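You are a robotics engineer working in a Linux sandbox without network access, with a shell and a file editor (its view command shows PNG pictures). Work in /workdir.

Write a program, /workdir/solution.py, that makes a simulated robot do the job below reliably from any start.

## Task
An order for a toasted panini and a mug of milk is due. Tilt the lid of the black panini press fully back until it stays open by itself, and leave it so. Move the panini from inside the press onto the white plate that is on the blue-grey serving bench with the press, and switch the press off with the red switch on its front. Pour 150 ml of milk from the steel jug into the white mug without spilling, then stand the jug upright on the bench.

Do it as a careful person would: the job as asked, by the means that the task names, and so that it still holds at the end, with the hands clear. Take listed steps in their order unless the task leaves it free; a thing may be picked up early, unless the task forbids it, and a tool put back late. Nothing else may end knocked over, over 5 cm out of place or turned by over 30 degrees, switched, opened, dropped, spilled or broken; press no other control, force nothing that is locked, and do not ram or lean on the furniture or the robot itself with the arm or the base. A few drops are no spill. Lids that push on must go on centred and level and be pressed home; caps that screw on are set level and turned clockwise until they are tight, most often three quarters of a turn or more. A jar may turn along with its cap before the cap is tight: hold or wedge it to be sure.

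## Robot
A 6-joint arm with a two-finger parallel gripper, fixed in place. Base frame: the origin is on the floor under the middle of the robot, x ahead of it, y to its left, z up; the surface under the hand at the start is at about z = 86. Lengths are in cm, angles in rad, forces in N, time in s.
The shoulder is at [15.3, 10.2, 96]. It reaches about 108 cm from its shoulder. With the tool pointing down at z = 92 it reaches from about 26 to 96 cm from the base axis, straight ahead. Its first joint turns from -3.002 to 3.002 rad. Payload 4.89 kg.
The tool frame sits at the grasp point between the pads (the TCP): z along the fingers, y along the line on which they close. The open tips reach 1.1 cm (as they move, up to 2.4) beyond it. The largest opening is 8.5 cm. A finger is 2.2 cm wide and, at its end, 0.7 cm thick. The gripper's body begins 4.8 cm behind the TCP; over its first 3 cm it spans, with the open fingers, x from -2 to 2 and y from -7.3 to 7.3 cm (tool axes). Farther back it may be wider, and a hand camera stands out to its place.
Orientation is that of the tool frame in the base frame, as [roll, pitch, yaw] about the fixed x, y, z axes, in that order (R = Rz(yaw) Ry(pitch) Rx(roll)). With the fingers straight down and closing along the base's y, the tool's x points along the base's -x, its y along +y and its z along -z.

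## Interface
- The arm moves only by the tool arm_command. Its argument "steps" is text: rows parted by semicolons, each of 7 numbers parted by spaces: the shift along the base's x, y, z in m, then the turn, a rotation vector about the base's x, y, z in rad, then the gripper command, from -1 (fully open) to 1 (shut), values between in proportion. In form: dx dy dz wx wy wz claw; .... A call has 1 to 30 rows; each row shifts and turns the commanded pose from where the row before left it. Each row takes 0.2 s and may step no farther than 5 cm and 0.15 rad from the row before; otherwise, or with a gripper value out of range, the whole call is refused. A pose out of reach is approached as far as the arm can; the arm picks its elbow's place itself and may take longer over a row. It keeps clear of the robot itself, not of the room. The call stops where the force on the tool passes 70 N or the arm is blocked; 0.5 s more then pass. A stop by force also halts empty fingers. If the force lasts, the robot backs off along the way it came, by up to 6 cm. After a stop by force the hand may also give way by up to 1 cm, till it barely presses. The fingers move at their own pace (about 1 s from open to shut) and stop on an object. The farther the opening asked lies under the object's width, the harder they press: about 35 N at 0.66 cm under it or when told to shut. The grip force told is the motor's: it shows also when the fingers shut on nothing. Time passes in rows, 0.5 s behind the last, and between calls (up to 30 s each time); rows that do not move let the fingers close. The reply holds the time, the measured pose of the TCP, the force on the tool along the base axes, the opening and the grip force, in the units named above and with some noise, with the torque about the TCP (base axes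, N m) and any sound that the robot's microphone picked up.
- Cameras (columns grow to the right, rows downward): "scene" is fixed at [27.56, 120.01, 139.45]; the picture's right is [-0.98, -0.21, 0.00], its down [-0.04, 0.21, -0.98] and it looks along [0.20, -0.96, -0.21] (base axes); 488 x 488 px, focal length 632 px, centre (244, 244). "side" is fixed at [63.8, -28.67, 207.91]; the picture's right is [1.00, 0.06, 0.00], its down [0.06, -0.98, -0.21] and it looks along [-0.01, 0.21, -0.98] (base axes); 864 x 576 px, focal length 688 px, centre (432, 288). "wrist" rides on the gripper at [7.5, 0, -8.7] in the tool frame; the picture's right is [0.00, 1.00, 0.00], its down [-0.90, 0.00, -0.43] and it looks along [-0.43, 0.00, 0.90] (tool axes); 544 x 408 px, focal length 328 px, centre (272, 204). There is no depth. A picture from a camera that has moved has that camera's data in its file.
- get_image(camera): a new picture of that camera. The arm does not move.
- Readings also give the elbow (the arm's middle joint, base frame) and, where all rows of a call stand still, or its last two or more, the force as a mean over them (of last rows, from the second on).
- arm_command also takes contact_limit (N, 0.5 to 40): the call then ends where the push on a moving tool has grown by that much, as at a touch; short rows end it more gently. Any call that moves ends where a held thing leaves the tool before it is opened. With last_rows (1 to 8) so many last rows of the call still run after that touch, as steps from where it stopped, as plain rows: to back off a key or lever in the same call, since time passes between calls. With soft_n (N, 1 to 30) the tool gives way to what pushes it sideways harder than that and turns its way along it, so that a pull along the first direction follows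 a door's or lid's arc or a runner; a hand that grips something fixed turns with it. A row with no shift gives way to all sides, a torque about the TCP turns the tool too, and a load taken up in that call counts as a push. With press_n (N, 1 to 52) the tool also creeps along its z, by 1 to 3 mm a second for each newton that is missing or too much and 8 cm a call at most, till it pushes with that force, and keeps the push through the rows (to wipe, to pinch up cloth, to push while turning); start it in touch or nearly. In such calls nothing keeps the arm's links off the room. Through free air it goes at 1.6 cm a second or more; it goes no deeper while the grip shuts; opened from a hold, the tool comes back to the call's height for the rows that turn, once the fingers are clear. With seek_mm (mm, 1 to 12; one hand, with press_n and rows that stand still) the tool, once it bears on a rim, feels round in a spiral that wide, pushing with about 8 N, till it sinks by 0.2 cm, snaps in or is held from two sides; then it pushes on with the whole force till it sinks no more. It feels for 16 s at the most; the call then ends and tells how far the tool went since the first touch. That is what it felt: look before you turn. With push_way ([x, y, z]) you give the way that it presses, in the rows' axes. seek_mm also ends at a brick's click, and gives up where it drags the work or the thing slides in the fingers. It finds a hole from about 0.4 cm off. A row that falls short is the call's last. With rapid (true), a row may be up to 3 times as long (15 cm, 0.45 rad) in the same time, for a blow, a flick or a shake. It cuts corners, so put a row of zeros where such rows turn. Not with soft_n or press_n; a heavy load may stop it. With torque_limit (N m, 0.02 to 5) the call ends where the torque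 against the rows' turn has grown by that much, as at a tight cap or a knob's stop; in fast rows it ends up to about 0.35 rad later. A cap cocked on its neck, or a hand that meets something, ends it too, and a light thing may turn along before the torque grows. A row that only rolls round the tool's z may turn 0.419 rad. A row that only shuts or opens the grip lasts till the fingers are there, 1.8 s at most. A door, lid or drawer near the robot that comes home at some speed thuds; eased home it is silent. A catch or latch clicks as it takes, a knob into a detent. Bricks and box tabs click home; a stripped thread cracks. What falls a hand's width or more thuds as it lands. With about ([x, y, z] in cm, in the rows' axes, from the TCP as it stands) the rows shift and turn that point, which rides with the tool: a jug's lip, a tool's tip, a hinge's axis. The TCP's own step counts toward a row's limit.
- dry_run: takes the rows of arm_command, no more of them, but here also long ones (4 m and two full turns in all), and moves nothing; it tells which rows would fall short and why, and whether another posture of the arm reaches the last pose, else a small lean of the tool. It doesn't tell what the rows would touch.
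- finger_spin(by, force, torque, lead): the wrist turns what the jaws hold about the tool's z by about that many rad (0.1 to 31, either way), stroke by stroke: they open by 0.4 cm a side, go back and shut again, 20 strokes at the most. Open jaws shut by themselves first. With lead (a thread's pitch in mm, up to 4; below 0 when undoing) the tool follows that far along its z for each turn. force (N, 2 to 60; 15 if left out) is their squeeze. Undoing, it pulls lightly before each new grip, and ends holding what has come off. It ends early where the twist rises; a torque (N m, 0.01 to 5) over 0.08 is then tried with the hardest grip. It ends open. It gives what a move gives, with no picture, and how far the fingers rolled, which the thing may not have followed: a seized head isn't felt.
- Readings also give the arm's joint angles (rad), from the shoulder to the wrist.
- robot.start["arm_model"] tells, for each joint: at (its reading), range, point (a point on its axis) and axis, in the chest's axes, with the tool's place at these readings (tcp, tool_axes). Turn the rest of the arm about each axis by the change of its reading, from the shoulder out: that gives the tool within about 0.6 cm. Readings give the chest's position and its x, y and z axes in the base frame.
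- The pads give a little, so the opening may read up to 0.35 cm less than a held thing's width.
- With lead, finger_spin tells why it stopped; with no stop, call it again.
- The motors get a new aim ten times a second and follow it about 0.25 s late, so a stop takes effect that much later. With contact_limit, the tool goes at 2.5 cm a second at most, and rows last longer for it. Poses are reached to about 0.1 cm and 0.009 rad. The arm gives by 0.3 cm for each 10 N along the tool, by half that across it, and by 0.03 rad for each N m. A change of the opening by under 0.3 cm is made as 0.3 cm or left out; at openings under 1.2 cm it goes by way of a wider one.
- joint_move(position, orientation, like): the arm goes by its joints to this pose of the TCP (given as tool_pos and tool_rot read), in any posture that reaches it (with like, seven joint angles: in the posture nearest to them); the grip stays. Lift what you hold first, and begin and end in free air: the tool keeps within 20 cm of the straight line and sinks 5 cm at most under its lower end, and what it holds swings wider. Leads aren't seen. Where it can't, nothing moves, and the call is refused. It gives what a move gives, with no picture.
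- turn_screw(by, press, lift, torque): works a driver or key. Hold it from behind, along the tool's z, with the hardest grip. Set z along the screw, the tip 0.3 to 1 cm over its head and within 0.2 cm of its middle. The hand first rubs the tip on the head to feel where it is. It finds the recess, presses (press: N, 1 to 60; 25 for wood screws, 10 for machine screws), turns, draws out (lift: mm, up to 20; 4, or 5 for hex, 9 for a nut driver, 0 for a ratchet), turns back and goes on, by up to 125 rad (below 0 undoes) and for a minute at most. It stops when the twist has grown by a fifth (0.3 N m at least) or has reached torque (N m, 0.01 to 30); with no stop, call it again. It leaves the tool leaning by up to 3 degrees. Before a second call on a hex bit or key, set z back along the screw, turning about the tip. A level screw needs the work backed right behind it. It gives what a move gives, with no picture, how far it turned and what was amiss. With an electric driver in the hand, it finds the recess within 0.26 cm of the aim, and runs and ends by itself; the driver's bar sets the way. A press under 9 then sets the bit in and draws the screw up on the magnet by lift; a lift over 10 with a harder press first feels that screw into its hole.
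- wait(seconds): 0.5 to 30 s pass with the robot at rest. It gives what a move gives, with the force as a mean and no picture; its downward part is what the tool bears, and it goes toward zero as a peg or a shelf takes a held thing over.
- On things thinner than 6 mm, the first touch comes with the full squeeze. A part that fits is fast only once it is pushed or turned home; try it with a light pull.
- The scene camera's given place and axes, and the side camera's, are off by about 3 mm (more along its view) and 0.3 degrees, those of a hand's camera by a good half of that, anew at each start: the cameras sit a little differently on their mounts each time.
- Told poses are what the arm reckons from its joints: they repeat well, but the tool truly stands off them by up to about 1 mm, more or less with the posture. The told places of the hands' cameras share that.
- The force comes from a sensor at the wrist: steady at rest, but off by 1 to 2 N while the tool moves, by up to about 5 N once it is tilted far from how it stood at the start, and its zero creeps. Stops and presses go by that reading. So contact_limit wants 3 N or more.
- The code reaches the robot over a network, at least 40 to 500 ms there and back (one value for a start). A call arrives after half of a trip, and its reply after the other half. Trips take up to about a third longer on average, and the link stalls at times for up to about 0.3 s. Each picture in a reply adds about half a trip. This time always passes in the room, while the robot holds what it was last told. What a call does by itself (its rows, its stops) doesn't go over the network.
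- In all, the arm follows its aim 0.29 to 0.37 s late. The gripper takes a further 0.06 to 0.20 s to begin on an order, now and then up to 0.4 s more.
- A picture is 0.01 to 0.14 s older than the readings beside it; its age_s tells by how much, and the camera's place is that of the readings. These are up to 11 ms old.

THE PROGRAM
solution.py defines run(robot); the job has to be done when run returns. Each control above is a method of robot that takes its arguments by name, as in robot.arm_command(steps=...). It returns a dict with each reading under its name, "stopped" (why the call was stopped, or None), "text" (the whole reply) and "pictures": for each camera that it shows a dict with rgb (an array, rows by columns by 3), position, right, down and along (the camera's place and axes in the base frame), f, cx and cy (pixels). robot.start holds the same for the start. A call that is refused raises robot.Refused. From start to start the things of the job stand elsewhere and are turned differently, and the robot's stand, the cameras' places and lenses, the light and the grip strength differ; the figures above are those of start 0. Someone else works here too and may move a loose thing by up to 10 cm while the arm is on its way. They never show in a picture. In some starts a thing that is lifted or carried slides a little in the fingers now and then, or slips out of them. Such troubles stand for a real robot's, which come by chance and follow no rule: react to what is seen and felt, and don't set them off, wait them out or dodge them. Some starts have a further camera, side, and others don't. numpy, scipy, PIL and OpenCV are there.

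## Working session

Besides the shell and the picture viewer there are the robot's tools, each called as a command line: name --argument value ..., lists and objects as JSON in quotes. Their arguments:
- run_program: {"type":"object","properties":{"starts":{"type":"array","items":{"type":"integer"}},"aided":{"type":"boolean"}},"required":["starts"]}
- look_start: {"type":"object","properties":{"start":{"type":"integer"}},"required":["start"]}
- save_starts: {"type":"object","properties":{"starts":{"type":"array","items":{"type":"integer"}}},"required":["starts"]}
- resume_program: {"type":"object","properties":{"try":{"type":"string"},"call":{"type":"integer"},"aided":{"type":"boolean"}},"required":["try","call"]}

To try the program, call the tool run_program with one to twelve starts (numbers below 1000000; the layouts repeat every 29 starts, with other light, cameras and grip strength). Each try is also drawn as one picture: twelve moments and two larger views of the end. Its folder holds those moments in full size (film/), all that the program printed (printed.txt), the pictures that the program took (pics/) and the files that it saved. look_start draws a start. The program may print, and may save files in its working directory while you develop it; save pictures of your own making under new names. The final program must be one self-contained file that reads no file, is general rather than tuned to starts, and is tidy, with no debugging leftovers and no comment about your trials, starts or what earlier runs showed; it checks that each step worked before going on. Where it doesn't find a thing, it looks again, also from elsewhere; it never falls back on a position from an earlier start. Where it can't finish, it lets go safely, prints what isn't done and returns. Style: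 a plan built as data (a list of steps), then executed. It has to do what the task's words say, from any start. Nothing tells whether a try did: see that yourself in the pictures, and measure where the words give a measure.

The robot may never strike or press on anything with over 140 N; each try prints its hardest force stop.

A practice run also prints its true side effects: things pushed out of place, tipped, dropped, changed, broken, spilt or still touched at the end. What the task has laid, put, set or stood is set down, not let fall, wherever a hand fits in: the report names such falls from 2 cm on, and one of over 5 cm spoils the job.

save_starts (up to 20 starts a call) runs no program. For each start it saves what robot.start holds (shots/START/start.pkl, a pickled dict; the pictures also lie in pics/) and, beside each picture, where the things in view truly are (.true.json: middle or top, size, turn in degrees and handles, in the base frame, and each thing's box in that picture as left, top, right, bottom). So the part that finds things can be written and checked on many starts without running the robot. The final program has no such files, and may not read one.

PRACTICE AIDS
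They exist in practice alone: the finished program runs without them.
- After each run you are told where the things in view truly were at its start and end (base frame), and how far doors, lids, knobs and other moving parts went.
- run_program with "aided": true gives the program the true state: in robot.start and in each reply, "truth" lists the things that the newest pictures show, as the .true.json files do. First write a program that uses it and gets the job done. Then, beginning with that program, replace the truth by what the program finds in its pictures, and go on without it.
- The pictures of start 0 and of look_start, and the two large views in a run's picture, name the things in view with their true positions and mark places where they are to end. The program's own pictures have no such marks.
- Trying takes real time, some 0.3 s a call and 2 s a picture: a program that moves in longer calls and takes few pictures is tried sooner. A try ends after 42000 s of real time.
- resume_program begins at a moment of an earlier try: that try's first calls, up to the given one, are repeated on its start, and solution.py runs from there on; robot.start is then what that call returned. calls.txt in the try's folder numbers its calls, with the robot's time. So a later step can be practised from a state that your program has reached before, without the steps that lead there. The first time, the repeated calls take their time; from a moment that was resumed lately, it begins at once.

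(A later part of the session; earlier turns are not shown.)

```bash
cd /workdir && cat src/c_milk.py src/d_vision.py
```

```text
# ---------------------------------------------------------------- the milk

# The insides of the two vessels: heights over the base, and the radius at each.
INSIDE = {'jug': np.array([[0.36, 1.5, 4.1, 7.0, 10.0, JUG_HEIGHT], [4.15, 4.16, 4.0, 3.7, 3.35, 3.4]]),
          'mug': np.array([[0.5, MUG_HEIGHT], [3.3, MUG_BORE]])}
POUR_SILL = np.array([4.25, 0.0, 11.2])
POUR_HEAD = 0.29  # how high the milk stands over the sill when the stream thins out


def bore(vessel, height):
    return np.interp(height, *INSIDE[vessel])


def milk_under(vessel, point, tilt=0.0):
    """Millilitres in a tilted vessel when the milk's surface goes through a point of it."""
    edges = np.linspace(*INSIDE[vessel][0, [0, -1]], 1001)
    heights = (edges[1:] + edges[:-1]) / 2
    radii = bore(vessel, heights)
    shore = point[0] + (heights - point[2]) / np.tan(max(tilt, 1e-6))
    half = np.arccos(np.clip(shore / radii, -1, 1))
    return float(np.sum(radii ** 2 * (half - np.sin(half) * np.cos(half))) * (edges[1] - edges[0]))


def tilt_that_leaves(millilitres):
    """The tilt at which the jug keeps this much and no more."""
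    tilts = np.arange(92, 15, -1.0) * DEG
    kept = [milk_under('jug', POUR_SILL + turn(y=-tilt) @ (POUR_HEAD * UP), tilt) for tilt in tilts]
    return float(np.interp(millilitres, kept, tilts))


class Pour(namedtuple('Pour', 'mug direction lift ready')):
    """A way to pour: the jug starts `lift` over the bench, and its lip is over the mug by the tilt `ready`."""

    def jug_at(self, tilt):
        gap = np.interp(tilt, [10 * DEG, self.ready], [MUG_RADIUS + 1.6, 1.3])
        wall_room = ((MUG_RADIUS - gap) * np.cos(tilt) + 0.3) / max(np.sin(tilt), 0.1)
        camera_room = 3.5 - 6.7 * np.cos(tilt)
        height = max(self.lift + JUG_HEIGHT * np.cos(tilt), MUG_HEIGHT + max(2.2, wall_room, camera_room))
        rot = turn(z=self.direction) @ turn(y=tilt)
        return Pose(self.mug.pos - gap * heading(self.direction) + height * UP - rot @ JUG_LIP, rot)


# ---------------------------------------------------------------- vision

def box_corners(xs, ys, zs):
    return np.array([[x, y, z] for x in xs for y in ys for z in zs], float)


def circle(radius, height, angles):
    """Points of a level circle, and their outward normals."""
    normals = np.column_stack([np.cos(angles), np.sin(angles), np.zeros(len(angles))])
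    return np.reshape(radius, (-1, 1)) * normals + height * UP, normals


def around(count):
    return (np.arange(count) + 0.5) * 2 * np.pi / count - np.pi


def segment(start, end, normal, count):
    return np.linspace(start, end, count), np.tile(np.array(normal, float), (count, 1))


def joined(*outlines):
    return tuple(np.vstack(part) for part in zip(*outlines))


def both_sides(*outlines):
    """The outlines together with their mirror images in y."""
    points, normals = joined(*outlines)
    return joined((points, normals), (points * [1, -1, 1], normals * [1, -1, 1]))


def jug_rim(angles):
    """The teardrop that the jug's rim makes, at angles from the spout."""
    near = [circle(np.interp(np.abs(a) / DEG, *JUG_RIM), JUG_HEIGHT, a)[0] for a in (angles - 0.03, angles, angles + 0.03)]
    normals = np.cross(near[2] - near[0], UP)
    return near[1], normals / np.linalg.norm(normals, axis=1, keepdims=True)


def on_lid(angle, outline):
    """An outline of the lid, given from the hinge, in the press's frame."""
    return HINGE + outline[0] @ turn(y=angle).T, outline[1] @ turn(y=angle).T


# Distance of the jug's rim from its axis, by degrees from the spout.
JUG_RIM = np.array([[0, 5, 10, 15, 20, 25, 30, 35, 45, 180], [4.35, 4.3, 4.15, 3.96, 3.77, 3.63, 3.53, 3.47, 3.44, 3.44]])
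JUG_HANDLE_EDGES = both_sides(segment([-4.4, 0.7, 9.5], [-6.2, 0.7, 9.5], [0, 1, 0], 5),
                              segment([-6.6, 0.7, 9.2], [-7.6, 0.7, 8.2], [0, 1, 0], 4))
FINGER_PADS = both_sides(segment([-1.1, FULL_OPENING / 2, -1.6], [-1.1, FULL_OPENING / 2, 0.6], [-1, 0, 0], 10),
                         segment([-0.7, FULL_OPENING / 2, 1.1], [0.7, FULL_OPENING / 2, 1.1], [0, 0, 1], 10))
MUG_HANDLE_TOP = segment([4.7, 0, 8.2], [6.8, 0, 7.6], [0, 1, 0], 6)
SHUT_PRESS = both_sides(on_lid(11.5 * DEG, segment([-21, 14.4, 4], [-10, 14.4, 4], [0, 1, 0], 8)),
                        segment([-30.15, 0.5, 14.4], [-30.15, 8, 14.4], [-1, 0, 0], 10),
                        segment([-29.7, 9.7, 14.3], [-28.6, 10.8, 14.3], [-0.7, 0.7, 0], 3),
                        segment([-27.2, 11.7, 14.2], [-25, 11.7, 13.8], [0, 1, 0], 4),
                        segment([-23.55, 12.2, 12.5], [-23.55, 13, 12.5], [-1, 0, 0], 2))
LID_UNDERSIDE = both_sides(segment([-22, 14, 1], [-4, 14, 1], [0, 1, 0], 12),
                           segment([-24.3, 1, 1], [-24.3, 13, 1], [-1, 0, 0], 4),
                           segment([-23.2, 1, 1], [-23.2, 13, 1], [-1, 0, 0], 4),
                           segment([-1.5, 8.5, 0], [-1.5, 13, 0], [1, 0, 0], 3))
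PANINI_OUTLINE = both_sides(segment([-11, 3.1, 2], [11, 3.1, 2], [0, 1, 0], 12),
                            segment([13.5, 0.3, 2.7], [13.2, 1.6, 2.7], [1, 0, 0], 4),
                            segment([-13.5, 0.3, 2.7], [-13.2, 1.6, 2.7], [-1, 0, 0], 4))


class View:
    """A wrist picture that can be probed at points in space; hidden points give NaN."""

    def __init__(self, picture, tool, mount, width, held, grasp):
        self.tool = tool
        self.camera = tool @ mount
        self.focal, self.centre = picture['f'], np.array([picture['cx'], picture['cy']]) - 0.5
        self.rgb = cv2.GaussianBlur(np.asarray(picture['rgb'], np.float32), (0, 0), 0.7)
        red, green, blue = np.moveaxis(self.rgb, 2, 0)
        self.bare_shade = np.log(self.rgb.mean(axis=2) + 25)
        hidden = np.zeros(red.shape, np.uint8)
        for corners in self.hand_parts(width) + self.load_parts(held, grasp):
            cv2.fillConvexPoly(hidden, cv2.convexHull(self.pixels(tool(corners)).astype(np.int32)), 1)
        self.shade = np.where(hidden, np.nan, self.bare_shade).astype(np.float32)
        self.warmth = np.where(hidden, np.nan, (red - blue) / (red + blue + 80)).astype(np.float32)
        self.redness = np.where(hidden, np.nan, (red - green) / (red + green + 30)).astype(np.float32)

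    @staticmethod
    def hand_parts(width):
        half, tip = width / 2, np.interp(width, [0, 5, FULL_OPENING], [2.7, 2.3, 1.4])
        parts = [box_corners((-1.4, 1.4), (half - 0.3, half + 1.7), (tip - 4.2, tip)),
                 np.vstack([box_corners((-2, 2), (half - 0.2, half + 3.4), (tip - 4.2, tip - 5)),
                            box_corners((-2, 2), (1.5, 7.3), (-6.0,))])]
        return parts + [part * [1, -1, 1] for part in parts]

    @staticmethod
    def load_parts(held, grasp):
        if held == 'panini':
            return [grasp(box_corners((-7, 7), (-3.3, 3.3), (0.5, 3.2)))]
        if held == 'jug':
            points, normals = jug_rim(around(36))
            return [grasp(np.vstack([points + 0.2 * normals, circle(JUG_RADIUS, 0, around(18))[0]]))]
        return []

    def pixels(self, points):
        local = (points - self.camera.pos.astype(np.float32)) @ self.camera.rot.astype(np.float32)
        return (self.focal * local[..., :2] / np.maximum(local[..., 2:], 0.5) + self.centre).astype(np.float32)

    def probe(self, image, points):
        """Values of an image where the points (rows by columns by 3) show."""
        return cv2.remap(image, self.pixels(points), None, cv2.INTER_LINEAR, borderValue=(np.nan,) * 4)


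# Judges give, for an outline laid at many poses, how well each of its points agrees with a view.

def across(view, image, place, outline, *offsets):
    points, normals = outline
    return [view.probe(image, place(points + offset * normals)) for offset in offsets]


def tint(points, image):
    return lambda view, place: view.probe(getattr(view, image), place(points))


def edge(outline, width, contrast, image='shade'):
    """Higher inside the outline than outside; a negative contrast asks for the opposite."""
    def judge(view, place):
        inner, outer = across(view, getattr(view, image), place, outline, -width, width)
        return np.tanh((inner - outer) / contrast)
    return judge


def ridge(outline, width, contrast):
    """Brighter on the outline than on both sides of it."""
    def judge(view, place):
        inner, middle, outer = across(view, view.shade, place, outline, -width, 0, width)
        return np.tanh((middle - np.maximum(inner, outer)) / contrast)
    return judge


def seam(outline, width, contrast, image='shade'):
    """Changing across the outline, in whichever way, more than along it."""
    sideways = (outline[0], np.cross(outline[1], UP))

    def judge(view, place):
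        inner, middle, outer = across(view, getattr(view, image), place, outline, -width, 0, width)
        back, ahead = across(view, getattr(view, image), place, sideways, -width, width)
        return (np.tanh((np.abs(middle - inner) + np.abs(middle - outer)) / contrast)
                - np.tanh((np.abs(middle - back) + np.abs(middle - ahead)) / contrast))
    return judge


def streak(outline, width, contrast):
    """A thin line or an edge of any kind, also on what the hand holds."""
    def judge(view, place):
        steps = np.abs(np.diff(across(view, view.bare_shade, place, outline, *np.linspace(-width, width, 5)), axis=0))
        return np.tanh(np.tensordot([0.3, 0.5, 0.5, 0.3], steps, 1) / contrast)
    return judge


def agreement(views, judges, base, changes, share):
    """Mean verdict for each change (shift, rotation vector) of a pose; at least a share must be in view."""
    scores = []
    for chunk in np.array_split(changes, len(changes) // 4000 + 1):
        rots = (base.rot @ Rotation.from_rotvec(chunk[:, 3:]).as_matrix()).transpose(0, 2, 1).astype(np.float32)
        origins = base(chunk[:, :3])[:, None].astype(np.float32)

        def place(points):
            return points.astype(np.float32) @ rots + origins

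        verdicts = np.hstack([judge(view, place) for view in views for judge in judges])
        seen = np.isfinite(verdicts).sum(axis=1)
        scores.append(np.nansum(verdicts, axis=1) / np.maximum(seen, share * verdicts.shape[1] / len(views)))
    return np.concatenate(scores)


def grid(spans, steps):
    ranges = [np.arange(-round(span / step), round(span / step) + 1) * step if step else [0.0]
              for span, step in zip(spans, steps)]
    return np.stack(np.meshgrid(*ranges, indexing='ij'), axis=-1).reshape(-1, 6)


def changed(pose, change):
    return pose @ Pose(change[:3], turn(*change[3:]))


def fit(views, judges, guess, spans, steps, share=0.7, halvings=3):
    """The pose near a guess that agrees best with the views, and its score.

    Spans and steps are for x, y, z and the turns about them, in the guess's frame."""
    changes = grid(spans, steps)
    for level in range(2 * halvings + 1):
        scores = agreement(views, judges, guess, changes, share)
        best = changes[np.argmax(scores)]
        finer = np.array(steps) / 2 ** (level // 2 + 1)
        changes = best + grid(finer, finer)
    return changed(guess, best), float(scores.max())


def flat(x, y, yaw=0.0):
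    return (x, y, 0.0, 0.0, 0.0, yaw)


def candidates(views, judges, near, reach, step, share, count=4):
    """The best places on the bench, well apart, for a round outline."""
    changes = grid(flat(min(reach, 26.0), reach), flat(step, step))
    base = standing(*near.pos[:2])
    scores = agreement(views, judges, base, changes, share)
    found = []
    for _ in range(count):
        best = changes[np.argmax(scores)]
        found.append(changed(base, best))
        scores[np.hypot(*(changes - best)[:, :2].T) < 2.5] = -np.inf
    return found


def best_of(fits, least):
    pose, score = max(fits, key=lambda item: item[1], default=(None, -np.inf))
    return pose if score > least else None


def pixel_size(views, place):
    """How many cm a pixel covers at a place, in the nearest view."""
    return min(np.linalg.norm(view.camera.pos - place) / view.focal for view in views)


def finger_offset(view):
    """How far the open fingers show off their true place, in the tool frame; None if they do not show."""
    pose = view.tool
    for width, span in ((0.3, 0.8), (0.12, 0.25)):
        pose, score = fit([view], [edge(FINGER_PADS, width, -0.6, 'bare_shade')], pose,
                          (span, span, span, 0, 0, 0), (span / 8, span / 8, span / 8, 0, 0, 0), halvings=2)
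    return (view.tool.inverse() @ pose).pos if score > 0.55 else None


def find_plate(views, near, reach, things):
    rim = circle(PLATE_RADIUS - 0.05, PLATE_HEIGHT - 0.1, around(48))
    share = 0.3 if len(views) == 1 else 0.7
    fits = [fit(views, [edge(rim, 0.25, 0.5)], place, flat(0.6, 0.6), flat(0.2, 0.2), share)
            for place in candidates(views, [edge(rim, 0.6, 0.5)], near, reach, 0.6, share)]
    return best_of(fits, 0.55)


def mug_judges(count):
    return [ridge(circle((MUG_RADIUS + MUG_BORE) / 2, MUG_HEIGHT - 0.1, around(count)), 0.45, 0.12),
            edge(circle(MUG_RADIUS, MUG_HEIGHT - 0.2, around(count)), 0.25, 0.3)]


def find_mug(views, near, reach, things):
    share = 0.35 if len(views) == 1 else 0.7
    mug = best_of([fit(views, mug_judges(72), place, flat(0.3, 0.3), flat(0.1, 0.1), share)
                   for place in candidates(views, mug_judges(24), near, reach, 0.3, share)], 0.33)
    if mug is None:
        return None
    turned, score = fit(views, [ridge(MUG_HANDLE_TOP, 1.1, 0.3)], mug, flat(0, 0, np.pi), flat(0, 0, 4 * DEG), halvings=1)
    return turned if score > 0.5 else Pose(mug.pos, near.rot)


def jug_judges(width):
    rim = jug_rim(around(48))
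    return [seam(rim, width, 0.4), edge(rim, 0.3, 0.04, 'warmth'), seam(JUG_HANDLE_EDGES, 0.25, 0.4)]


def find_jug(views, near, reach, things):
    ring = circle(JUG_RIM[1, -1], JUG_HEIGHT, around(24))
    coarse = [seam(ring, 0.3, 0.3), edge(ring, 0.5, 0.04, 'warmth')]
    fine = jug_judges(max(0.15, 1.6 * pixel_size(views, near.pos + JUG_HEIGHT * UP)))
    fits = []
    for place in candidates(views, coarse, near, reach, 0.3, 0.7, count=6):
        colour = agreement(views, [tint(circle(2.0, JUG_HEIGHT, around(12))[0], 'warmth')], place, np.zeros((1, 6)), 0.5)
        if colour[0] < 0.22 and ('mug' not in things or place.distance(things['mug']) > MUG_RADIUS + JUG_RADIUS - 1):
            fits.append(fit(views, fine, place, flat(0.6, 0.6, np.pi), flat(0.12, 0.12, 5 * DEG)))
    return best_of(fits, 0.35)


def find_press(views, near, reach, things):
    bar = near @ Pose([-BAR_REACH, 0, 0])
    outline = (SHUT_PRESS[0] + [BAR_REACH, 0, 0], SHUT_PRESS[1])
    bar, _ = fit(views, [edge(outline, 0.9, -0.25)], bar, flat(reach, reach, 10 * DEG), flat(0.6, 0.6, 5 * DEG), halvings=1)
    bar, score = fit(views, [edge(outline, 0.25, -0.3)], bar, flat(0.8, 0.8, 3 * DEG), flat(0.1, 0.1, 0.5 * DEG))
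    return best_of([(bar @ Pose([BAR_REACH, 0, 0]), score)], 0.4)


def lid_angle(view, press):
    """How far the raised lid is tilted back, or None if its underside does not show."""
    fits = [(angle, fit([view], [edge(on_lid(angle, LID_UNDERSIDE), 0.4, -0.3)], press, (0, 1, 0.6, 0, 0, 0), (0, 0.2, 0.2, 0, 0, 0),
                        halvings=0)[1]) for angle in np.arange(60, 111, 2) * DEG]
    return best_of(fits, 0.35)


def find_switch(view, press):
    """Pose of the red rocker, or None, and whether the lamp beside it is lit."""
    face = box_corners((-0.4, 0, 0.4), (-0.45, 0, 0.45), (0,))
    judges = [tint(face, 'redness'), edge(circle(0.75, 0, around(12)), 0.3, 0.3, 'redness')]
    rocker = best_of([fit([view], judges, press @ Pose(SWITCH), flat(2.5, 1.5), flat(0.1, 0.1), halvings=0)], 0.25)
    if rocker is None:
        return None, False
    spread = np.arange(-0.6, 0.61, 0.1)
    glow = view.probe(view.rgb[..., 0], rocker(LAMP - SWITCH + box_corners(spread, spread, (0,)))[None])
    return rocker, bool(np.nanmax(glow) > 120)


def support_height(place, things):
    """Height over the bench of what a panini at this place lies on."""
    if place.distance(things['press'] @ Pose(GRILL_MIDDLE)) < 11:
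        return GRILL_MIDDLE[2]
    return PLATE_HEIGHT - 0.2 if place.distance(things['plate']) < PLATE_RADIUS else 0.0


def find_panini(views, near, reach, things):
    pose, spans = near, flat(reach, reach, np.pi / 2)
    for width, step in ((1.2, 1.0), (0.8, 0.5), (0.5, 0.3)):
        pose = standing(*pose.pos[:2], pose.yaw, support_height(pose, things))
        pose, score = fit(views, [edge(PANINI_OUTLINE, width, 0.12, 'warmth')], pose, spans, flat(step, step, 5 * step * DEG), halvings=2)
        spans = flat(2.0, 1.5, 5 * DEG)
    return best_of([(pose, score)], 0.4)


def lies_at(view, panini):
    """Whether both long sides of the panini show where they should."""
    return fit([view], [edge(PANINI_OUTLINE, 0.8, 0.12, 'warmth')], panini, flat(0, 0.5), flat(0, 0.25), 0.4, halvings=0)[1] > 0.65


def jug_in_hand(view, seat, loose):
    """The held jug's pose in the tool frame, or None if its rim does not show.

    It is sought close by a seat or, if it may be loose, slid down and swung about the pads."""
    pads = Pose(JUG_HELD_AT * UP)
    points, normals = jug_rim(np.linspace(-85, 85, 69) * DEG)
    rim = (points - pads.pos, normals)
    centre = view.tool @ seat @ pads
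    if loose:
        guesses = [centre @ Pose(rot=turn(y=angle)) @ Pose(-1.4 * UP) for angle in np.arange(-56, 25, 1.5) * DEG]
        spans, steps = (0, 0, 1.8, 0, 0, 28 * DEG), (0, 0, 0.1, 0, DEG, 4 * DEG)
    else:
        guesses, spans, steps = [centre], (0.8, 0.5, 0.9, 0, 0, 12 * DEG), (0.1, 0.1, 0.15, 0, 0, 3 * DEG)
    rough = best_of([fit([view], [streak(rim, 0.14, 0.25)], guess, spans, steps, halvings=0) for guess in guesses], 0.0)
    found = rough and best_of([fit([view], [streak(rim, 0.07, 0.25)], rough, 1.5 * np.array(steps), np.array(steps) / 2)],
                              0.35 if loose else 0.6)
    return found and view.tool.inverse() @ found @ pads.inverse()


def wall_lines(view, vessel, near, levels):
    """For each level, how clear a line runs there on the vessel's far inner wall; None if it does not show."""
    rim = [streak(jug_rim(around(96)), 0.12, 0.25)] if vessel == 'jug' else [
        ridge(circle((MUG_RADIUS + MUG_BORE) / 2, MUG_HEIGHT - 0.1, around(96)), 0.35, 0.12),
        edge(circle(MUG_RADIUS, MUG_HEIGHT - 0.2, around(96)), 0.12, 0.3)]
    pose = best_of([fit([view], rim, near, (0.7, 0.7, 0.6, 0, 0, 0), (0.1, 0.1, 0.2, 0, 0, 0), halvings=4)], 0.4)
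    if pose is None:
        return None
    away = -pose.inverse()(view.camera.pos)
    arc = np.arctan2(away[1], away[0]) + np.linspace(-50, 50, 81) * DEG
    wall = view.probe(view.bare_shade, pose([circle(bore(vessel, level), level, arc)[0] for level in levels]))
    slope = np.gradient(cv2.blur(wall, (9, 1)), levels, axis=0)
    return np.tanh(np.abs(slope) / 0.6).mean(axis=1)


def milk_in(vessel, views, near, least, most):
    """Millilitres in a standing vessel, between two bounds, or None if too few views show it."""
    levels = np.arange(0.2, 8.0, 0.02)
    lines = [found for found in (wall_lines(view, vessel, near, levels) for view in views) if found is not None]
    if len(lines) < 2:
        return None
    amounts = np.array([milk_under(vessel, level * UP) for level in levels])
    return float(amounts[np.argmax(np.nansum(lines, axis=0) * (amounts >= least) * (amounts <= most))])


FINDERS = {'press': find_press, 'plate': find_plate, 'mug': find_mug, 'jug': find_jug, 'panini': find_panini}
```

```bash
cd /workdir && cat src/e_job.py; cat dev/hook.py build.sh
```

```text
# ---------------------------------------------------------------- the job

def ring_of_balls(radius, height, size, count=12):
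    return [[*(radius * heading(angle))[:2], height, size] for angle in np.arange(count) * 2 * np.pi / count]


# Balls that cover the things that are carried, each in its own frame.
LOADS = {
    None: np.zeros((0, 4)),
    'panini': np.array([[x, y, PANINI_HEIGHT / 2, PANINI_HEIGHT / 2]
                        for x in np.linspace(-11.6, 11.6, 9) for y in (-1.4, 1.4)]),
    'jug': np.array(ring_of_balls(3.8, 0.5, 0.5) + ring_of_balls(3.4, 4.0, 0.7) + ring_of_balls(3.0, 8.0, 0.6)
                    + [[-5.5, 0, 3.8, 0.9], [-7.2, 0, 5.5, 0.9], [-7.3, 0, 8.0, 0.9], [-5.5, 0, 9.0, 0.9]]),
}

# The tool in the frames of the things it takes. On the jug the fingers straddle the
# body and the rim wedges between their links, so that the jug cannot swing.
PANINI_GRIP = Pose([0.0, 0.0, 2.3], axes(-UP, [1, 0, 0]))
JUG_GRIP = Pose(JUG_HELD_AT * UP, axes([np.sin(20 * DEG), 0, -np.cos(20 * DEG)], [1, 0, 0]))

# Camera places (x, y, height over the bench) for looking over the bench.
SURVEYS = (((47, -26, 47), (47, -1, 47), (47, 24, 47)),
           ((36, 36, 40), (56, 36, 40), (56, 12, 40), (36, 12, 40),
            (36, -12, 40), (56, -12, 40), (56, -36, 40), (36, -36, 40)))
# Shifts of the viewpoint when a thing does not show where it was.
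AROUND = ((0, 0), (9, 0), (0, 9), (-9, 0), (0, -9))


class Job:
    """What is known of the scene, and the steps that change it."""

    def __init__(self, robot):
        self.robot = robot
        self.arm = Arm(robot)
        self.mount = Pose(CAMERA_PLACE, CAMERA_AXES)
        self.things = {}
        self.lid_up = False
        self.held = None
        self.grasp = Pose()
        self.switch_force = 14.0
        self.jug_home = self.seat = self.pour = None
        self.spare = None  # how much milk is to stay in the jug
        self.in_mug, self.gauged, self.poured_in_full = 0.0, True, False

    # -- getting about

    def blocks(self, without=()):
        """Obstacles on the bench."""
        known = {name: pose for name, pose in self.things.items() if name != self.held and name not in without}
        found = []
        if 'press' in known:
            press = known['press']
            found += [block(press, (-11.7, 0), 13.2, 15, 0, 7), block(press, (-10, 0), 35, 80, 0, 3.3),
                      block(press, (3, 0), 5, 15, 0, 38) if self.lid_up else block(press, (-15, 0), 15.5, 15, 0, 16)]
        if 'plate' in known:
            found += [block(known['plate'], (0, 0), 0, 0, PLATE_RADIUS, PLATE_HEIGHT)]
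        if 'panini' in known:
            top = known['panini'].pos[2] - BENCH + PANINI_HEIGHT
            found += [block(known['panini'], (0, 0), PANINI_LENGTH / 2 - 2, PANINI_WIDTH / 2 - 2, 2, top)]
        if 'mug' in known:
            found += [block(known['mug'], (0, 0), 0, 0, MUG_RADIUS, MUG_HEIGHT),
                      block(known['mug'], (MUG_HANDLE - 2.7, 0), 2, 0, 0.8, MUG_HEIGHT - 1)]
        if 'jug' in known:
            found += [block(known['jug'], (0, 0), 0, 0, JUG_RADIUS, JUG_HEIGHT),
                      block(known['jug'], (2.8 - JUG_HANDLE, 0), 2, 0, 0.8, JUG_HEIGHT - 1)]
        return found

    def load(self):
        return placed(self.grasp, LOADS[self.held])

    def holding_at(self, pose):
        """The tool pose that puts the held thing at a pose."""
        return pose @ self.grasp.inverse()

    def travel(self, goal):
        pace = (2.5, 0.09) if self.held else (4.5, 0.135)
        way = self.arm.route(goal, self.blocks(), self.load(), *pace)
        if way is None:
            raise Trouble('there is no free way to %s' % np.round(goal.pos))
        self.arm.follow(way)

    def hand_is_empty(self):
        return self.arm.squeeze < 1.5 or self.arm.width < FULL_OPENING / 2

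    def check_held(self):
        if self.hand_is_empty():
            raise Trouble('the %s slipped from the fingers' % self.held)

    def release(self):
        """Let go of what is held where it is, and draw the hand up."""
        pose = self.arm.pose @ self.grasp
        height = support_height(pose, self.things) if self.held == 'panini' else 0.0
        self.things[self.held] = standing(*pose.pos[:2], pose.yaw, height)
        self.held, self.grasp, self.pour = None, Pose(), None
        self.arm.grip(FULL_OPENING)
        self.arm.move(self.arm.pose.raised(2), step=0.7)
        self.arm.move(within_reach(self.arm.pose.raised(7)), step=2.5)

    # -- looking

    def look(self):
        picture = self.robot.get_image(camera='wrist')['pictures']['wrist']
        return View(picture, self.arm.pose, self.mount, self.arm.width, self.held, self.grasp)

    def look_from(self, poses):
        """A view from the first of these poses that the arm can take, or None."""
        for pose in poses:
            if path_clearance([pose], self.blocks(), self.load()) > 1.5:
                self.travel(pose)
                return self.look()
        return None

    def viewpoints(self, name, place):
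        """Tool poses, best first, from which a thing at this place shows well."""
        if name == 'press':
            return [camera_pose(place + [-back, 0, height], place + [-22, 0, 6])
                    for back, height in ((38, 42), (42, 40), (46, 38))]
        if name == 'panini':
            yaw = self.things['panini'].yaw
            return [camera_pose(place + 6 * heading(yaw + flip) + [-back, 0, 29], place, -heading(yaw + flip))
                    for back in (0, 5, 10, 15) for flip in self.by_ease(yaw, place)]
        if self.held:
            rot = turn(z=(self.arm.pose @ self.grasp).yaw)
            offsets = [[-11, 0, 13.5]] if self.held == 'jug' else [[0, 8, 13], [0, -8, 13]]
            poses = [self.holding_at(Pose(place + rot @ offset, rot)) for offset in offsets]
            return sorted(poses, key=self.arm.pose.distance)
        height = 40 if name == 'plate' else 30
        return [camera_pose(place + [back, 0, height], place + [1.5, 0, 6]) for back in (0, 4, -4)]

    def by_ease(self, yaw, place):
        """The two ways round (0, pi) of a hand along this yaw, the less twisted first."""
        inward = np.arctan2(-place[1], ARM_ROOT[0] - place[0])
        return sorted((0.0, np.pi), key=lambda flip: abs(wrapped(yaw + flip - inward - 0.2)))

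    def spot(self, name, view, reach):
        """Look for a thing in one view, within reach of its last place; keeps and returns what is found."""
        found = FINDERS[name]([view], self.things[name], reach, self.things)
        if found is not None:
            self.things[name] = found
        return found

    def locate(self, name):
        """Find a thing anew from close by: where it was, else around there, else anywhere."""
        missed = 0
        for _ in range(12):
            last = self.things[name]
            view = self.look_from(self.viewpoints(name, last.pos + [*AROUND[missed], 0]))
            found = view and self.spot(name, view, 14.0)
            if found and not missed and found.distance(last) < 1.5:
                return found
            missed = 0 if found else missed + 1
            if missed == len(AROUND):
                if self.held or name == 'panini':
                    break
                del self.things[name]
                self.survey()
                missed = 0
        raise Trouble('the %s was not found' % name)

    def survey(self):
        """Look over the bench until the press, the plate, the mug and the jug are known."""
        if self.arm.pose.pos[2] < BENCH + 30:
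            self.arm.move(self.arm.pose.raised(min(15.0, BENCH + 30 - self.arm.pose.pos[2])))
        self.arm.opening = 0.0
        for places, far_end in zip(SURVEYS, (standing(105, -5), standing(95, -15))):
            if self.arm.pose.pos[1] > 0:
                places = places[::-1]
            views = [self.look_from([camera_pose(BENCH * UP + place, [*place[:2], BENCH])]) for place in places]
            views = [view for view in views if view]
            for name in ('plate', 'mug', 'jug'):
                if name not in self.things:
                    self.note(name, FINDERS[name](views, standing(45, 0), 55.0, self.things))
            if 'press' not in self.things:
                view = self.look_from(self.viewpoints('press', far_end.pos))
                self.note('press', view and find_press([view], far_end, 20.0, self.things))
            missing = [name for name in ('press', 'plate', 'mug', 'jug') if name not in self.things]
            if not missing:
                self.arm.opening = FULL_OPENING
                return
        raise Trouble('not found: ' + ', '.join(missing))

    def note(self, name, pose):
        if pose is not None:
            self.things[name] = pose

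    # -- the lid

    def at_bar(self, angle, pitch):
        """Tool pose with the lid's bar between the fingers, the hand pitched down by `pitch`."""
        press = self.things['press']
        along = np.clip(press.inverse()(ARM_ROOT)[1], -4, 4)
        place = HINGE + [-BAR_REACH * np.cos(angle), along, BAR_REACH * np.sin(angle)]
        return press @ Pose(place, axes([np.cos(pitch), 0, -np.sin(pitch)], [0, -1, 0]))

    def lid_arc(self):
        """Tool poses that lead the bar up and over, flattening the hand as its reach runs out."""
        poses, pitch = [], 45 * DEG
        for degrees in [*range(17, 60, 3), *np.arange(60, 100.1, 1.25)]:
            pitch = min(pitch, np.interp(degrees, [60, 78, 88, 100], [45, 40, 35, 22]) * DEG)
            while pitch > 10 * DEG and reachable(self.at_bar(degrees * DEG, pitch)) is None:
                pitch -= DEG
            if pitch <= 10 * DEG:
                break
            poses.append(self.at_bar(degrees * DEG, pitch))
        return poses

    def open_lid(self):
        self.arm.opening = 0.0
        self.locate('press')
        start, arc = self.at_bar(BAR_SHUT, 45 * DEG), self.lid_arc()
        self.arm.opening = 4.6
        self.travel(start @ Pose([0, 0, -9]))
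        self.arm.move(start @ Pose([0, 0, -4.5]))
        if self.arm.feel(start, 8):
            self.arm.move(start @ Pose([0, 0, -9]))
            raise Trouble("the fingers did not get round the lid's bar")
        # The bar rides loosely between the fingers; a firm grip would drag the press.
        self.arm.grip(2 * BAR_RADIUS + 0.7)
        if self.arm.send(self.arm.steps_through(arc)):
            reached = int(np.argmin([np.linalg.norm(pose.pos - self.arm.pose.pos) for pose in arc]))
            self.arm.follow(arc[reached::-1] + [start, start @ Pose([0, 0, -9])])
            raise Trouble('the lid stuck on its way up')
        self.arm.wait(1)
        self.arm.move(arc[-1] @ Pose([0, 0, -8]), step=2)
        self.lid_up = True
        self.arm.opening = FULL_OPENING

    def lid_is_open(self):
        press = self.things['press']
        for back in (40, 45):
            view = self.look_from([camera_pose(press([-back, 0, 40]), press([-6, 0, 12]))])
            if view and (lid_angle(view, press) or 0.0) > 92 * DEG:
                return True
        self.lid_up = False
        return False

    # -- the panini

    def take_panini(self):
        if 'panini' not in self.things:
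            self.things['panini'] = self.things['press'] @ Pose(GRILL_MIDDLE, turn(z=np.pi / 2))
        panini = self.locate('panini')
        grips = [panini @ Pose(rot=turn(z=flip)) for flip in self.by_ease(panini.yaw, panini.pos)]
        grips = [pose for pose in grips if path_clearance([pose @ PANINI_GRIP], self.blocks(['panini', 'plate'])) > -1]
        if not grips:
            raise Trouble('the panini lies where the hand cannot take it')
        panini = self.things['panini'] = grips[0]
        grip = panini @ PANINI_GRIP
        self.travel(within_reach(grip.raised(8)))
        seen = self.spot('panini', self.look(), 6.0)
        if seen is None or seen.distance(panini) > 2.0:
            raise Trouble('the panini has moved')
        self.arm.move(grip.raised(3.3))
        blocked = not lies_at(self.look(), panini)
        if blocked or (self.arm.feel(grip, 3, step=0.35) and self.arm.pose.pos[2] > grip.pos[2] + 1):
            self.arm.move(within_reach(grip.raised(8)))
            raise Trouble('the way down to the panini is not free')
        self.squeeze_gently()
        self.held, self.grasp = 'panini', self.arm.pose.inverse() @ panini
        self.arm.move(self.arm.pose.raised(3), step=0.8)
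        self.check_held()

    def squeeze_gently(self):
        """Close on the panini just enough to carry it."""
        for opening in PANINI_WIDTH - np.arange(0.15, 1.0, 0.1):
            self.arm.grip(opening + 0.6)
            self.arm.grip(opening)
            self.arm.wait(0.5)
            if self.arm.squeeze > 4.0:
                return
        raise Trouble('the fingers did not find the panini')

    def on_plate(self):
        """The panini's pose on the plate that leaves the most room and needs the least turn."""
        plate, now = self.things['plate'], (self.arm.pose @ self.grasp).yaw
        others = self.blocks(['plate', 'press'])

        def merit(pose):
            if reachable(self.holding_at(pose)) is None or reachable(self.holding_at(pose.raised(12))) is None:
                return -np.inf
            room = path_clearance([self.holding_at(pose)], others, self.load())
            spare = clearance(placed(pose, LOADS['panini']), self.blocks(['plate']))
            return min(room, 3) * 4 + min(spare, 12) - 2 * abs(wrapped(pose.yaw - now))

        return max((Pose(plate.pos + 1.8 * UP, turn(z=now + k * 15 * DEG)) for k in range(-8, 9)), key=merit)

    def put_panini(self):
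        for _ in range(4):
            goal = self.holding_at(self.on_plate())
            self.travel(goal.raised(11))
            self.check_held()
            self.locate('plate')
            if self.holding_at(self.on_plate()).distance(goal) > 1.5:
                continue
            plate = self.things['plate']
            goal = self.holding_at(self.on_plate())
            self.arm.move(goal.raised(3), step=2)
            self.check_held()
            seen = self.spot('plate', self.look(), 4.0)
            if seen is not None and seen.distance(plate) < 1.0:
                break
            self.arm.move(goal.raised(11), step=2)
        else:
            raise Trouble('the plate did not stay where it was seen')
        for _ in range(3):
            if not self.arm.feel(goal.raised(-1.2), 3) or self.arm.pose.pos[2] < goal.pos[2] + 0.5:
                break
        self.release()

    def serve_panini(self):
        if self.held != 'panini':
            self.locate('plate')
            self.take_panini()
        self.put_panini()

    def panini_is_served(self):
        panini = self.locate('panini')
        plate = self.spot('plate', self.look(), 14.0) or self.locate('plate')
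        return panini.distance(plate) < 3.5

    # -- the switch

    def see_switch(self):
        """The rocker's pose, and whether the lamp beside it is lit."""
< truncated lines 325-387 >
... did not settle round the jug')
        self.arm.grip(0.0)
        self.held, self.grasp, self.jug_home = 'jug', self.arm.pose.inverse() @ jug, jug
        self.seat = None if self.hand_is_empty() else jug_in_hand(self.look(), self.grasp, loose=False)
        if self.seat is None:
            self.release()
            raise Trouble('the jug does not sit in the hand as it should')
        self.arm.move(self.arm.pose.raised(2.2), step=0.6)

    def jug_has_slid(self, view, slack=0.35):
        """Whether the jug has shifted in the fingers; if so, the grasp is corrected."""
        self.check_held()
        seat = jug_in_hand(view, self.seat, loose=True)
        if seat is None:
            return True
        if np.linalg.norm(seat(JUG_LIP) - self.seat(JUG_LIP)) < slack:
            return False
        self.grasp, self.seat = seat @ self.seat.inverse() @ self.grasp, seat
        return True

    def carries(self, start, goal):
        """(cost, poses) of the ways on which the upright jug might be carried, cheapest first."""
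        along = (goal.pos - start.pos) * [1, 1, 0]
        across = np.cross(UP, along) / max(np.linalg.norm(along), 1e-6)
        short = wrapped(goal.yaw - start.yaw)
        options = [(1.5 * height + abs(bulge) / 4 + max(0.0, -bulge * across[0]) / 2 + 2 * abs(spin), height, bulge, spin)
                   for height in (2.0, 4.5, 7.0, 12.5) for bulge in (0, 7, -7, 14, -14)
                   for spin in (short, short - np.sign(short) * 2 * np.pi)]
        for cost, height, bulge, spin in sorted(options):
            count = int(max(np.hypot(np.linalg.norm(along), 2.4 * bulge) / 1.6, abs(spin) / 0.07)) + 4
            shares = np.linspace(0, 1, count + 1)
            shares = shares - np.sin(2 * np.pi * shares) / (4 * np.pi)
            way = [standing(*(start.pos + k * along + bulge * np.sin(np.pi * k) * across)[:2], start.yaw + k * spin, height)
                   for k in shares]
            yield cost, line(start, way[0], 1.2) + way[1:] + line(way[-1], goal, 1.2)

    def plan_carry(self, goal, budget=np.inf):
        """Cost and tool poses of the best free way for the jug to a pose."""
        start, blocks, load = self.arm.pose @ self.grasp, self.blocks(), self.load()
        ends = [path_clearance([self.holding_at(pose)], blocks, load) for pose in (start, goal)]
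        wanted = min(2.0, *ends) - 0.4
        for cost, way in self.carries(start, goal):
            if cost >= budget:
                break
            poses = [self.holding_at(pose) for pose in way]
            if path_clearance(poses[::2] + poses[-1:], blocks, load) >= wanted > -np.inf:
                return cost, poses
        return np.inf, None

    def plan_pour(self, ready, last):
        """The best way to pour up to the tilt `last`, and the tool poses that lead to its start."""
        mug, blocks, load = self.things['mug'], self.blocks(), self.load()
        toward = np.arctan2(*(mug.pos - (self.arm.pose @ self.grasp).pos)[1::-1])
        best = (np.inf, None)
        for aside in sorted(np.arange(-180, 180, 10) * DEG, key=abs):
            for lift in (2.0, 4.5, 7.0):
                pour = Pour(mug, toward + aside, lift, ready)
                poses = [self.holding_at(pour.jug_at(tilt)) for tilt in np.linspace(0, last, 16)]
                if path_clearance(poses, blocks, load) < 0.4:
                    continue
                room = path_clearance(poses, self.blocks(['mug']), load)
                handle = abs(wrapped(pour.direction + np.pi - mug.yaw))
                overhang = max(0.0, min(mug.pos[0], self.jug_home.pos[0]) - pour.jug_at(0).pos[0])
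                cost = 1.5 * lift + 2 * abs(aside) + overhang + 4 * max(0.0, 2.5 - room) + 20 * max(0.0, 1.2 - handle)
                more, way = self.plan_carry(pour.jug_at(0), best[0] - cost)
                if cost + more < best[0]:
                    best = (cost + more, (pour, way))
        if best[1] is None:
            raise Trouble('there is no free way to pour into the mug')
        return best[1]

    def mug_is_in_place(self):
        """With the jug beside or over the mug, see that both are where they should be."""
        view, mug = self.look(), self.things['mug']
        if self.jug_has_slid(view):
            raise Trouble('the jug has slid in the fingers')
        seen = self.spot('mug', view, 3.0)
        return seen is not None and seen.distance(mug) < 0.8

    def tilt_jug(self, goal, rate):
        """Tilt the jug along the planned pour, by `rate` for each row."""
        rot = (self.arm.pose @ self.grasp).rot
        now = np.arctan2(rot[:, 2] @ heading(self.pour.direction), rot[2, 2])
        tilts = np.linspace(now, goal, int(abs(goal - now) / rate) + 2)
        self.arm.follow([self.holding_at(self.pour.jug_at(tilt)) for tilt in tilts[1:]], step=1.2)

    def bring_jug_over_mug(self, ready, last):
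        """Bring the lip over the mug with no milk running yet, following the mug if that has been moved."""
        for _ in range(4):
            pour, way = self.plan_pour(ready, last)
            self.arm.follow(way)
            if self.mug_is_in_place():
                self.pour = pour._replace(mug=self.things['mug'])
                self.tilt_jug(ready, 2.5 * DEG)
                if self.mug_is_in_place():
                    return
                self.right_jug()
            self.locate('mug')
        raise Trouble('the mug did not stay where it was seen')

    def right_jug(self):
        """Tilt the jug back from a pour until it is upright."""
        # Running milk blurs the lip, so this first look is given more slack.
        if self.jug_has_slid(self.look(), slack=0.7):
            self.poured_in_full = False
        if (self.arm.pose @ self.grasp).rot[2, 2] < np.cos(self.pour.ready + 2 * DEG):
            self.tilt_jug(self.pour.ready, 1.5 * DEG)
            if self.jug_has_slid(self.look()):
                self.poured_in_full = False
        self.tilt_jug(0.0, 3 * DEG)
        self.pour = None

    def place_for_jug(self):
        """Where the jug came from or, if something stands there now, a free place near it; and the way there."""
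        home, mug = self.jug_home, self.things['mug']
        shifts = [reach * heading(angle) for reach in (4, 8, 12) for angle in around(8)]
        places = [home] + [home.shifted(shift) for shift in shifts
                           if shift[0] > 0 and shift[1] * (mug.pos[1] - home.pos[1]) > 0]
        for place in places:
            if place is home or clearance(placed(place, LOADS['jug']), self.blocks(['press'])) > 1.5:
                if path_clearance([self.holding_at(place.raised(h)) for h in (0, 8)], self.blocks(['press'])) > 0.2:
                    way = self.plan_carry(place.raised(2.2))[1]
                    if way is not None:
                        return place, way
        raise Trouble('there is no free place for the jug')

    def stand_jug(self):
        if self.held != 'jug':
            return
        if self.pour:
            self.right_jug()
        self.jug_has_slid(self.look())
        place, way = self.place_for_jug()
        self.arm.follow(way)
        if self.jug_has_slid(self.look()):
            self.arm.move(self.holding_at(place.raised(2)), step=1, swing_step=0.04)
        for depth in (0.8, 1.6):
            if self.arm.feel(self.holding_at(place.raised(-depth)), 4, step=0.25):
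                break
        self.release()

    def jug_stands(self):
        return self.held is None and self.locate('jug') is not None

    def pour_milk(self):
        """Tilt the jug until it keeps only the milk that is to spare."""
        if self.milk_is_poured():
            return
        if self.spare is None:
            self.spare = self.measure('jug', MILK_ML - 20, 330.0) - MILK_ML
        self.locate('mug')
        self.locate('jug')
        brink = tilt_that_leaves(self.spare + MILK_ML - self.in_mug) - 10 * DEG
        ready, last = min(brink, 48 * DEG), tilt_that_leaves(self.spare)
        self.take_jug()
        self.bring_jug_over_mug(ready, last + 2 * DEG)
        self.gauged = False
        if brink > ready + 3 * DEG:
            self.tilt_jug(brink, 2 * DEG)
        self.tilt_jug(last, DEG)
        self.arm.wait(3)
        self.poured_in_full = True
        self.stand_jug()

    def milk_is_poured(self):
        self.stand_jug()
        if not self.gauged:
            self.in_mug, self.gauged = self.measure('mug', self.in_mug - 5, MILK_ML + 40), True
            if self.poured_in_full:
                # The jug held less than it seemed to.
                self.spare -= np.clip(MILK_ML - self.in_mug, 0.0, 5.0)
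            self.poured_in_full = False
        return self.in_mug > MILK_ML - MILK_SHORTFALL

    # -- ending and starting over

    def recover(self):
        """After trouble, draw back from what has slipped, and stand the jug down to take it anew."""
        if self.held:
            self.arm.wait(1.5)
            if self.hand_is_empty():
                self.release()
            self.stand_jug()

    def let_go(self):
        """Lower whatever is still held until it rests, and let go of it."""
        if self.held:
            if self.pour:
                self.right_jug()
            height = (self.arm.pose @ self.grasp).pos[2] - BENCH
            self.arm.feel(self.arm.pose.raised(-height - 1), 4, step=0.5)
            self.release()
        self.withdraw()

    def withdraw(self):
        self.travel(camera_pose(np.array([46.0, 0.0, BENCH + 45]), [46.0, 0.0, BENCH]))


Step = namedtuple('Step', 'what act check tries')

PLAN = [
    Step('find the things on the bench', Job.survey, None, 2),
    Step('tilt the lid fully back', Job.open_lid, Job.lid_is_open, 3),
    Step('move the panini onto the plate', Job.serve_panini, Job.panini_is_served, 6),
    Step('switch the press off', Job.switch_off, Job.press_is_off, 4),
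    Step('pour the milk into the mug', Job.pour_milk, Job.milk_is_poured, 14),
    Step('stand the jug on the bench', Job.stand_jug, Job.jug_stands, 2),
    Step('take the hand clear', Job.withdraw, None, 2),
]


def succeeds(job, what, *actions):
    """Run the actions in turn; tells whether they all ran without trouble and no check failed."""
    try:
        return all(action(job) in (None, True) for action in actions if action)
    except (Trouble, job.robot.Refused) as trouble:
        print('%s: %s' % (what, trouble))
        return False


def attempt(job, step):
    """Do a step until its check passes; tells whether it did."""
    for _ in range(step.tries):
        if succeeds(job, step.what, step.act, step.check):
            return True
        succeeds(job, 'recover', Job.recover)
    return False


def run(robot):
    job = Job(robot)
    for index, step in enumerate(PLAN):
        if not attempt(job, step):
            succeeds(job, 'let go', Job.let_go)
            print('NOT DONE: ' + '; '.join(later.what for later in PLAN[index:]))
            return
        print('done: ' + step.what)
    print('The mug holds about %.0f ml.' % job.in_mug)

# ======== development only
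import pickle, sys, time
TRUTH={}; LOG=[]
def true_pose(name,T=None):
    T=TRUTH if T is None else T
    t=T.get({'press':'panini press lid','plate':'side plate','mug':'mug','jug':'steel milk jug','panini':'cheese panini'}[name])
    if t is None: return None
    if name=='press': return standing(*t['pivot'][:2])
    yaw=t['yaw']*DEG; c=np.array(t['centre'],float)
    if name=='plate': return standing(*c[:2])
    if name=='panini': return Pose(c-1.85*UP,turn(z=yaw+np.pi/2))
    c=c-1.9*heading(yaw)
    return standing(*c[:2],yaw+(np.pi if name=='jug' else 0))
class Spy:
    def __init__(s,r): s._r=r; s.start=r.start; s.Refused=r.Refused; s._see(r.start); s.clock=0
    def _see(s,rep):
        for t in rep.get('truth') or []: TRUTH[t['name']]=t
    def __getattr__(s,n):
        f=getattr(s._r,n)
        def g(**k):
            rep=f(**k); s._see(rep); s.clock=rep.get('clock',s.clock)
            if rep.get('heard'): print('   heard',rep['heard'],s.clock)
            if rep.get('stopped') and 'contact_limit' not in k: print('   stop',s.clock,rep['stopped'][:100],rep['tool_pos'],rep['force'])
            if 'short' in rep.get('text','') and n=='arm_command': print('   SHORT',s.clock,rep['text'][:300])
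            return rep
        return g
_look=Job.look
def look(self):
    f=sys._getframe(1); names=[]
    while f and f.f_code.co_name not in ('attempt','run','succeeds','<genexpr>'):
        n=f.f_code.co_name
        if n=='locate': n+=':'+f.f_locals['name']
        if n=='measure': n+=':'+f.f_locals['vessel']
        if n not in('look_from','<listcomp>','g','_meas'): names.append(n)
        f=f.f_back
    pic=self.robot.get_image(camera='wrist')['pictures']['wrist']
    keep={k:TRUTH[k] for k in ('panini press lid','side plate','mug','steel milk jug','cheese panini','panini press switch') if k in TRUTH}
    LOG.append(dict(tag='<'.join(names),P=pic,p=self.arm.pose.pos,R=self.arm.pose.rot,width=self.arm.width,held=self.held,grasp=(self.grasp.pos,self.grasp.rot),truth=keep,clock=self.robot.clock,
                    things={k:(v.pos,v.rot) for k,v in self.things.items()},squeeze=self.arm.squeeze,mount=self.mount.pos))
    with open('log.pkl','ab') as o: pickle.dump(LOG.pop(),o)
    return View(pic,self.arm.pose,self.mount,self.arm.width,self.held,self.grasp)
Job.look=look
def _trace(cls,name,show=lambda self,r:''):
    f=getattr(cls,name)
    def g(self,*a,**k):
        r=f(self,*a,**k); print('  ',name,self.robot.clock,show(self,r)); return r
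    setattr(cls,name,g)
_trace(Job,'squeeze_gently',lambda s,r:(s.arm.width,s.arm.squeeze))
_m=Job.measure
def _meas(self,v,a,b):
    r=_m(self,v,a,b); print('   measure',v,round(r,1),self.robot.clock); return r
Job.measure=_meas
_sl=Job.jug_has_slid
def _slid(self,view,**k):
    old=self.seat; r=_sl(self,view,**k)
    if r:
        d=old.inverse()@self.seat; print('   slid',self.robot.clock,self.arm.width,(d([0,0,7])-[0,0,7]).round(2),(Rotation.from_matrix(d.rot).as_rotvec()/DEG).round(0))
    return r
Job.jug_has_slid=_slid
_tj=Job.tilt_jug
def _tilt(self,goal,rate):
    _tj(self,goal,rate)
    if rate==DEG: print('   poured to',round(goal/DEG,1),self.robot.clock,self.arm.width,self.arm.squeeze)
Job.tilt_jug=_tilt
_la=lies_at
def lies_at(view,p):
    print('   lies',round(fit([view],[edge(PANINI_OUTLINE,0.8,0.12,'warmth')],p,flat(0,0.5),flat(0,0.25),0.4,halvings=0)[1],2)); return _la(view,p)
_run=run
def run(robot):
    import builtins
    _p=builtins.print; out=[]
    globals()['print']=lambda *a: out.append(' '.join(str(x).strip() for x in a))
    try: _run(Spy(robot))
    finally: _p(' | '.join(o for o in out if not o.startswith('done')), '| DONE',sum(o.startswith('done') for o in out))
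#!/bin/sh
cd /workdir; cat src/a_head.py src/b_arm.py src/c_milk.py src/d_vision.py src/e_job.py "$@" > solution.py; python3 -m py_compile solution.py && wc -l solution.py
```

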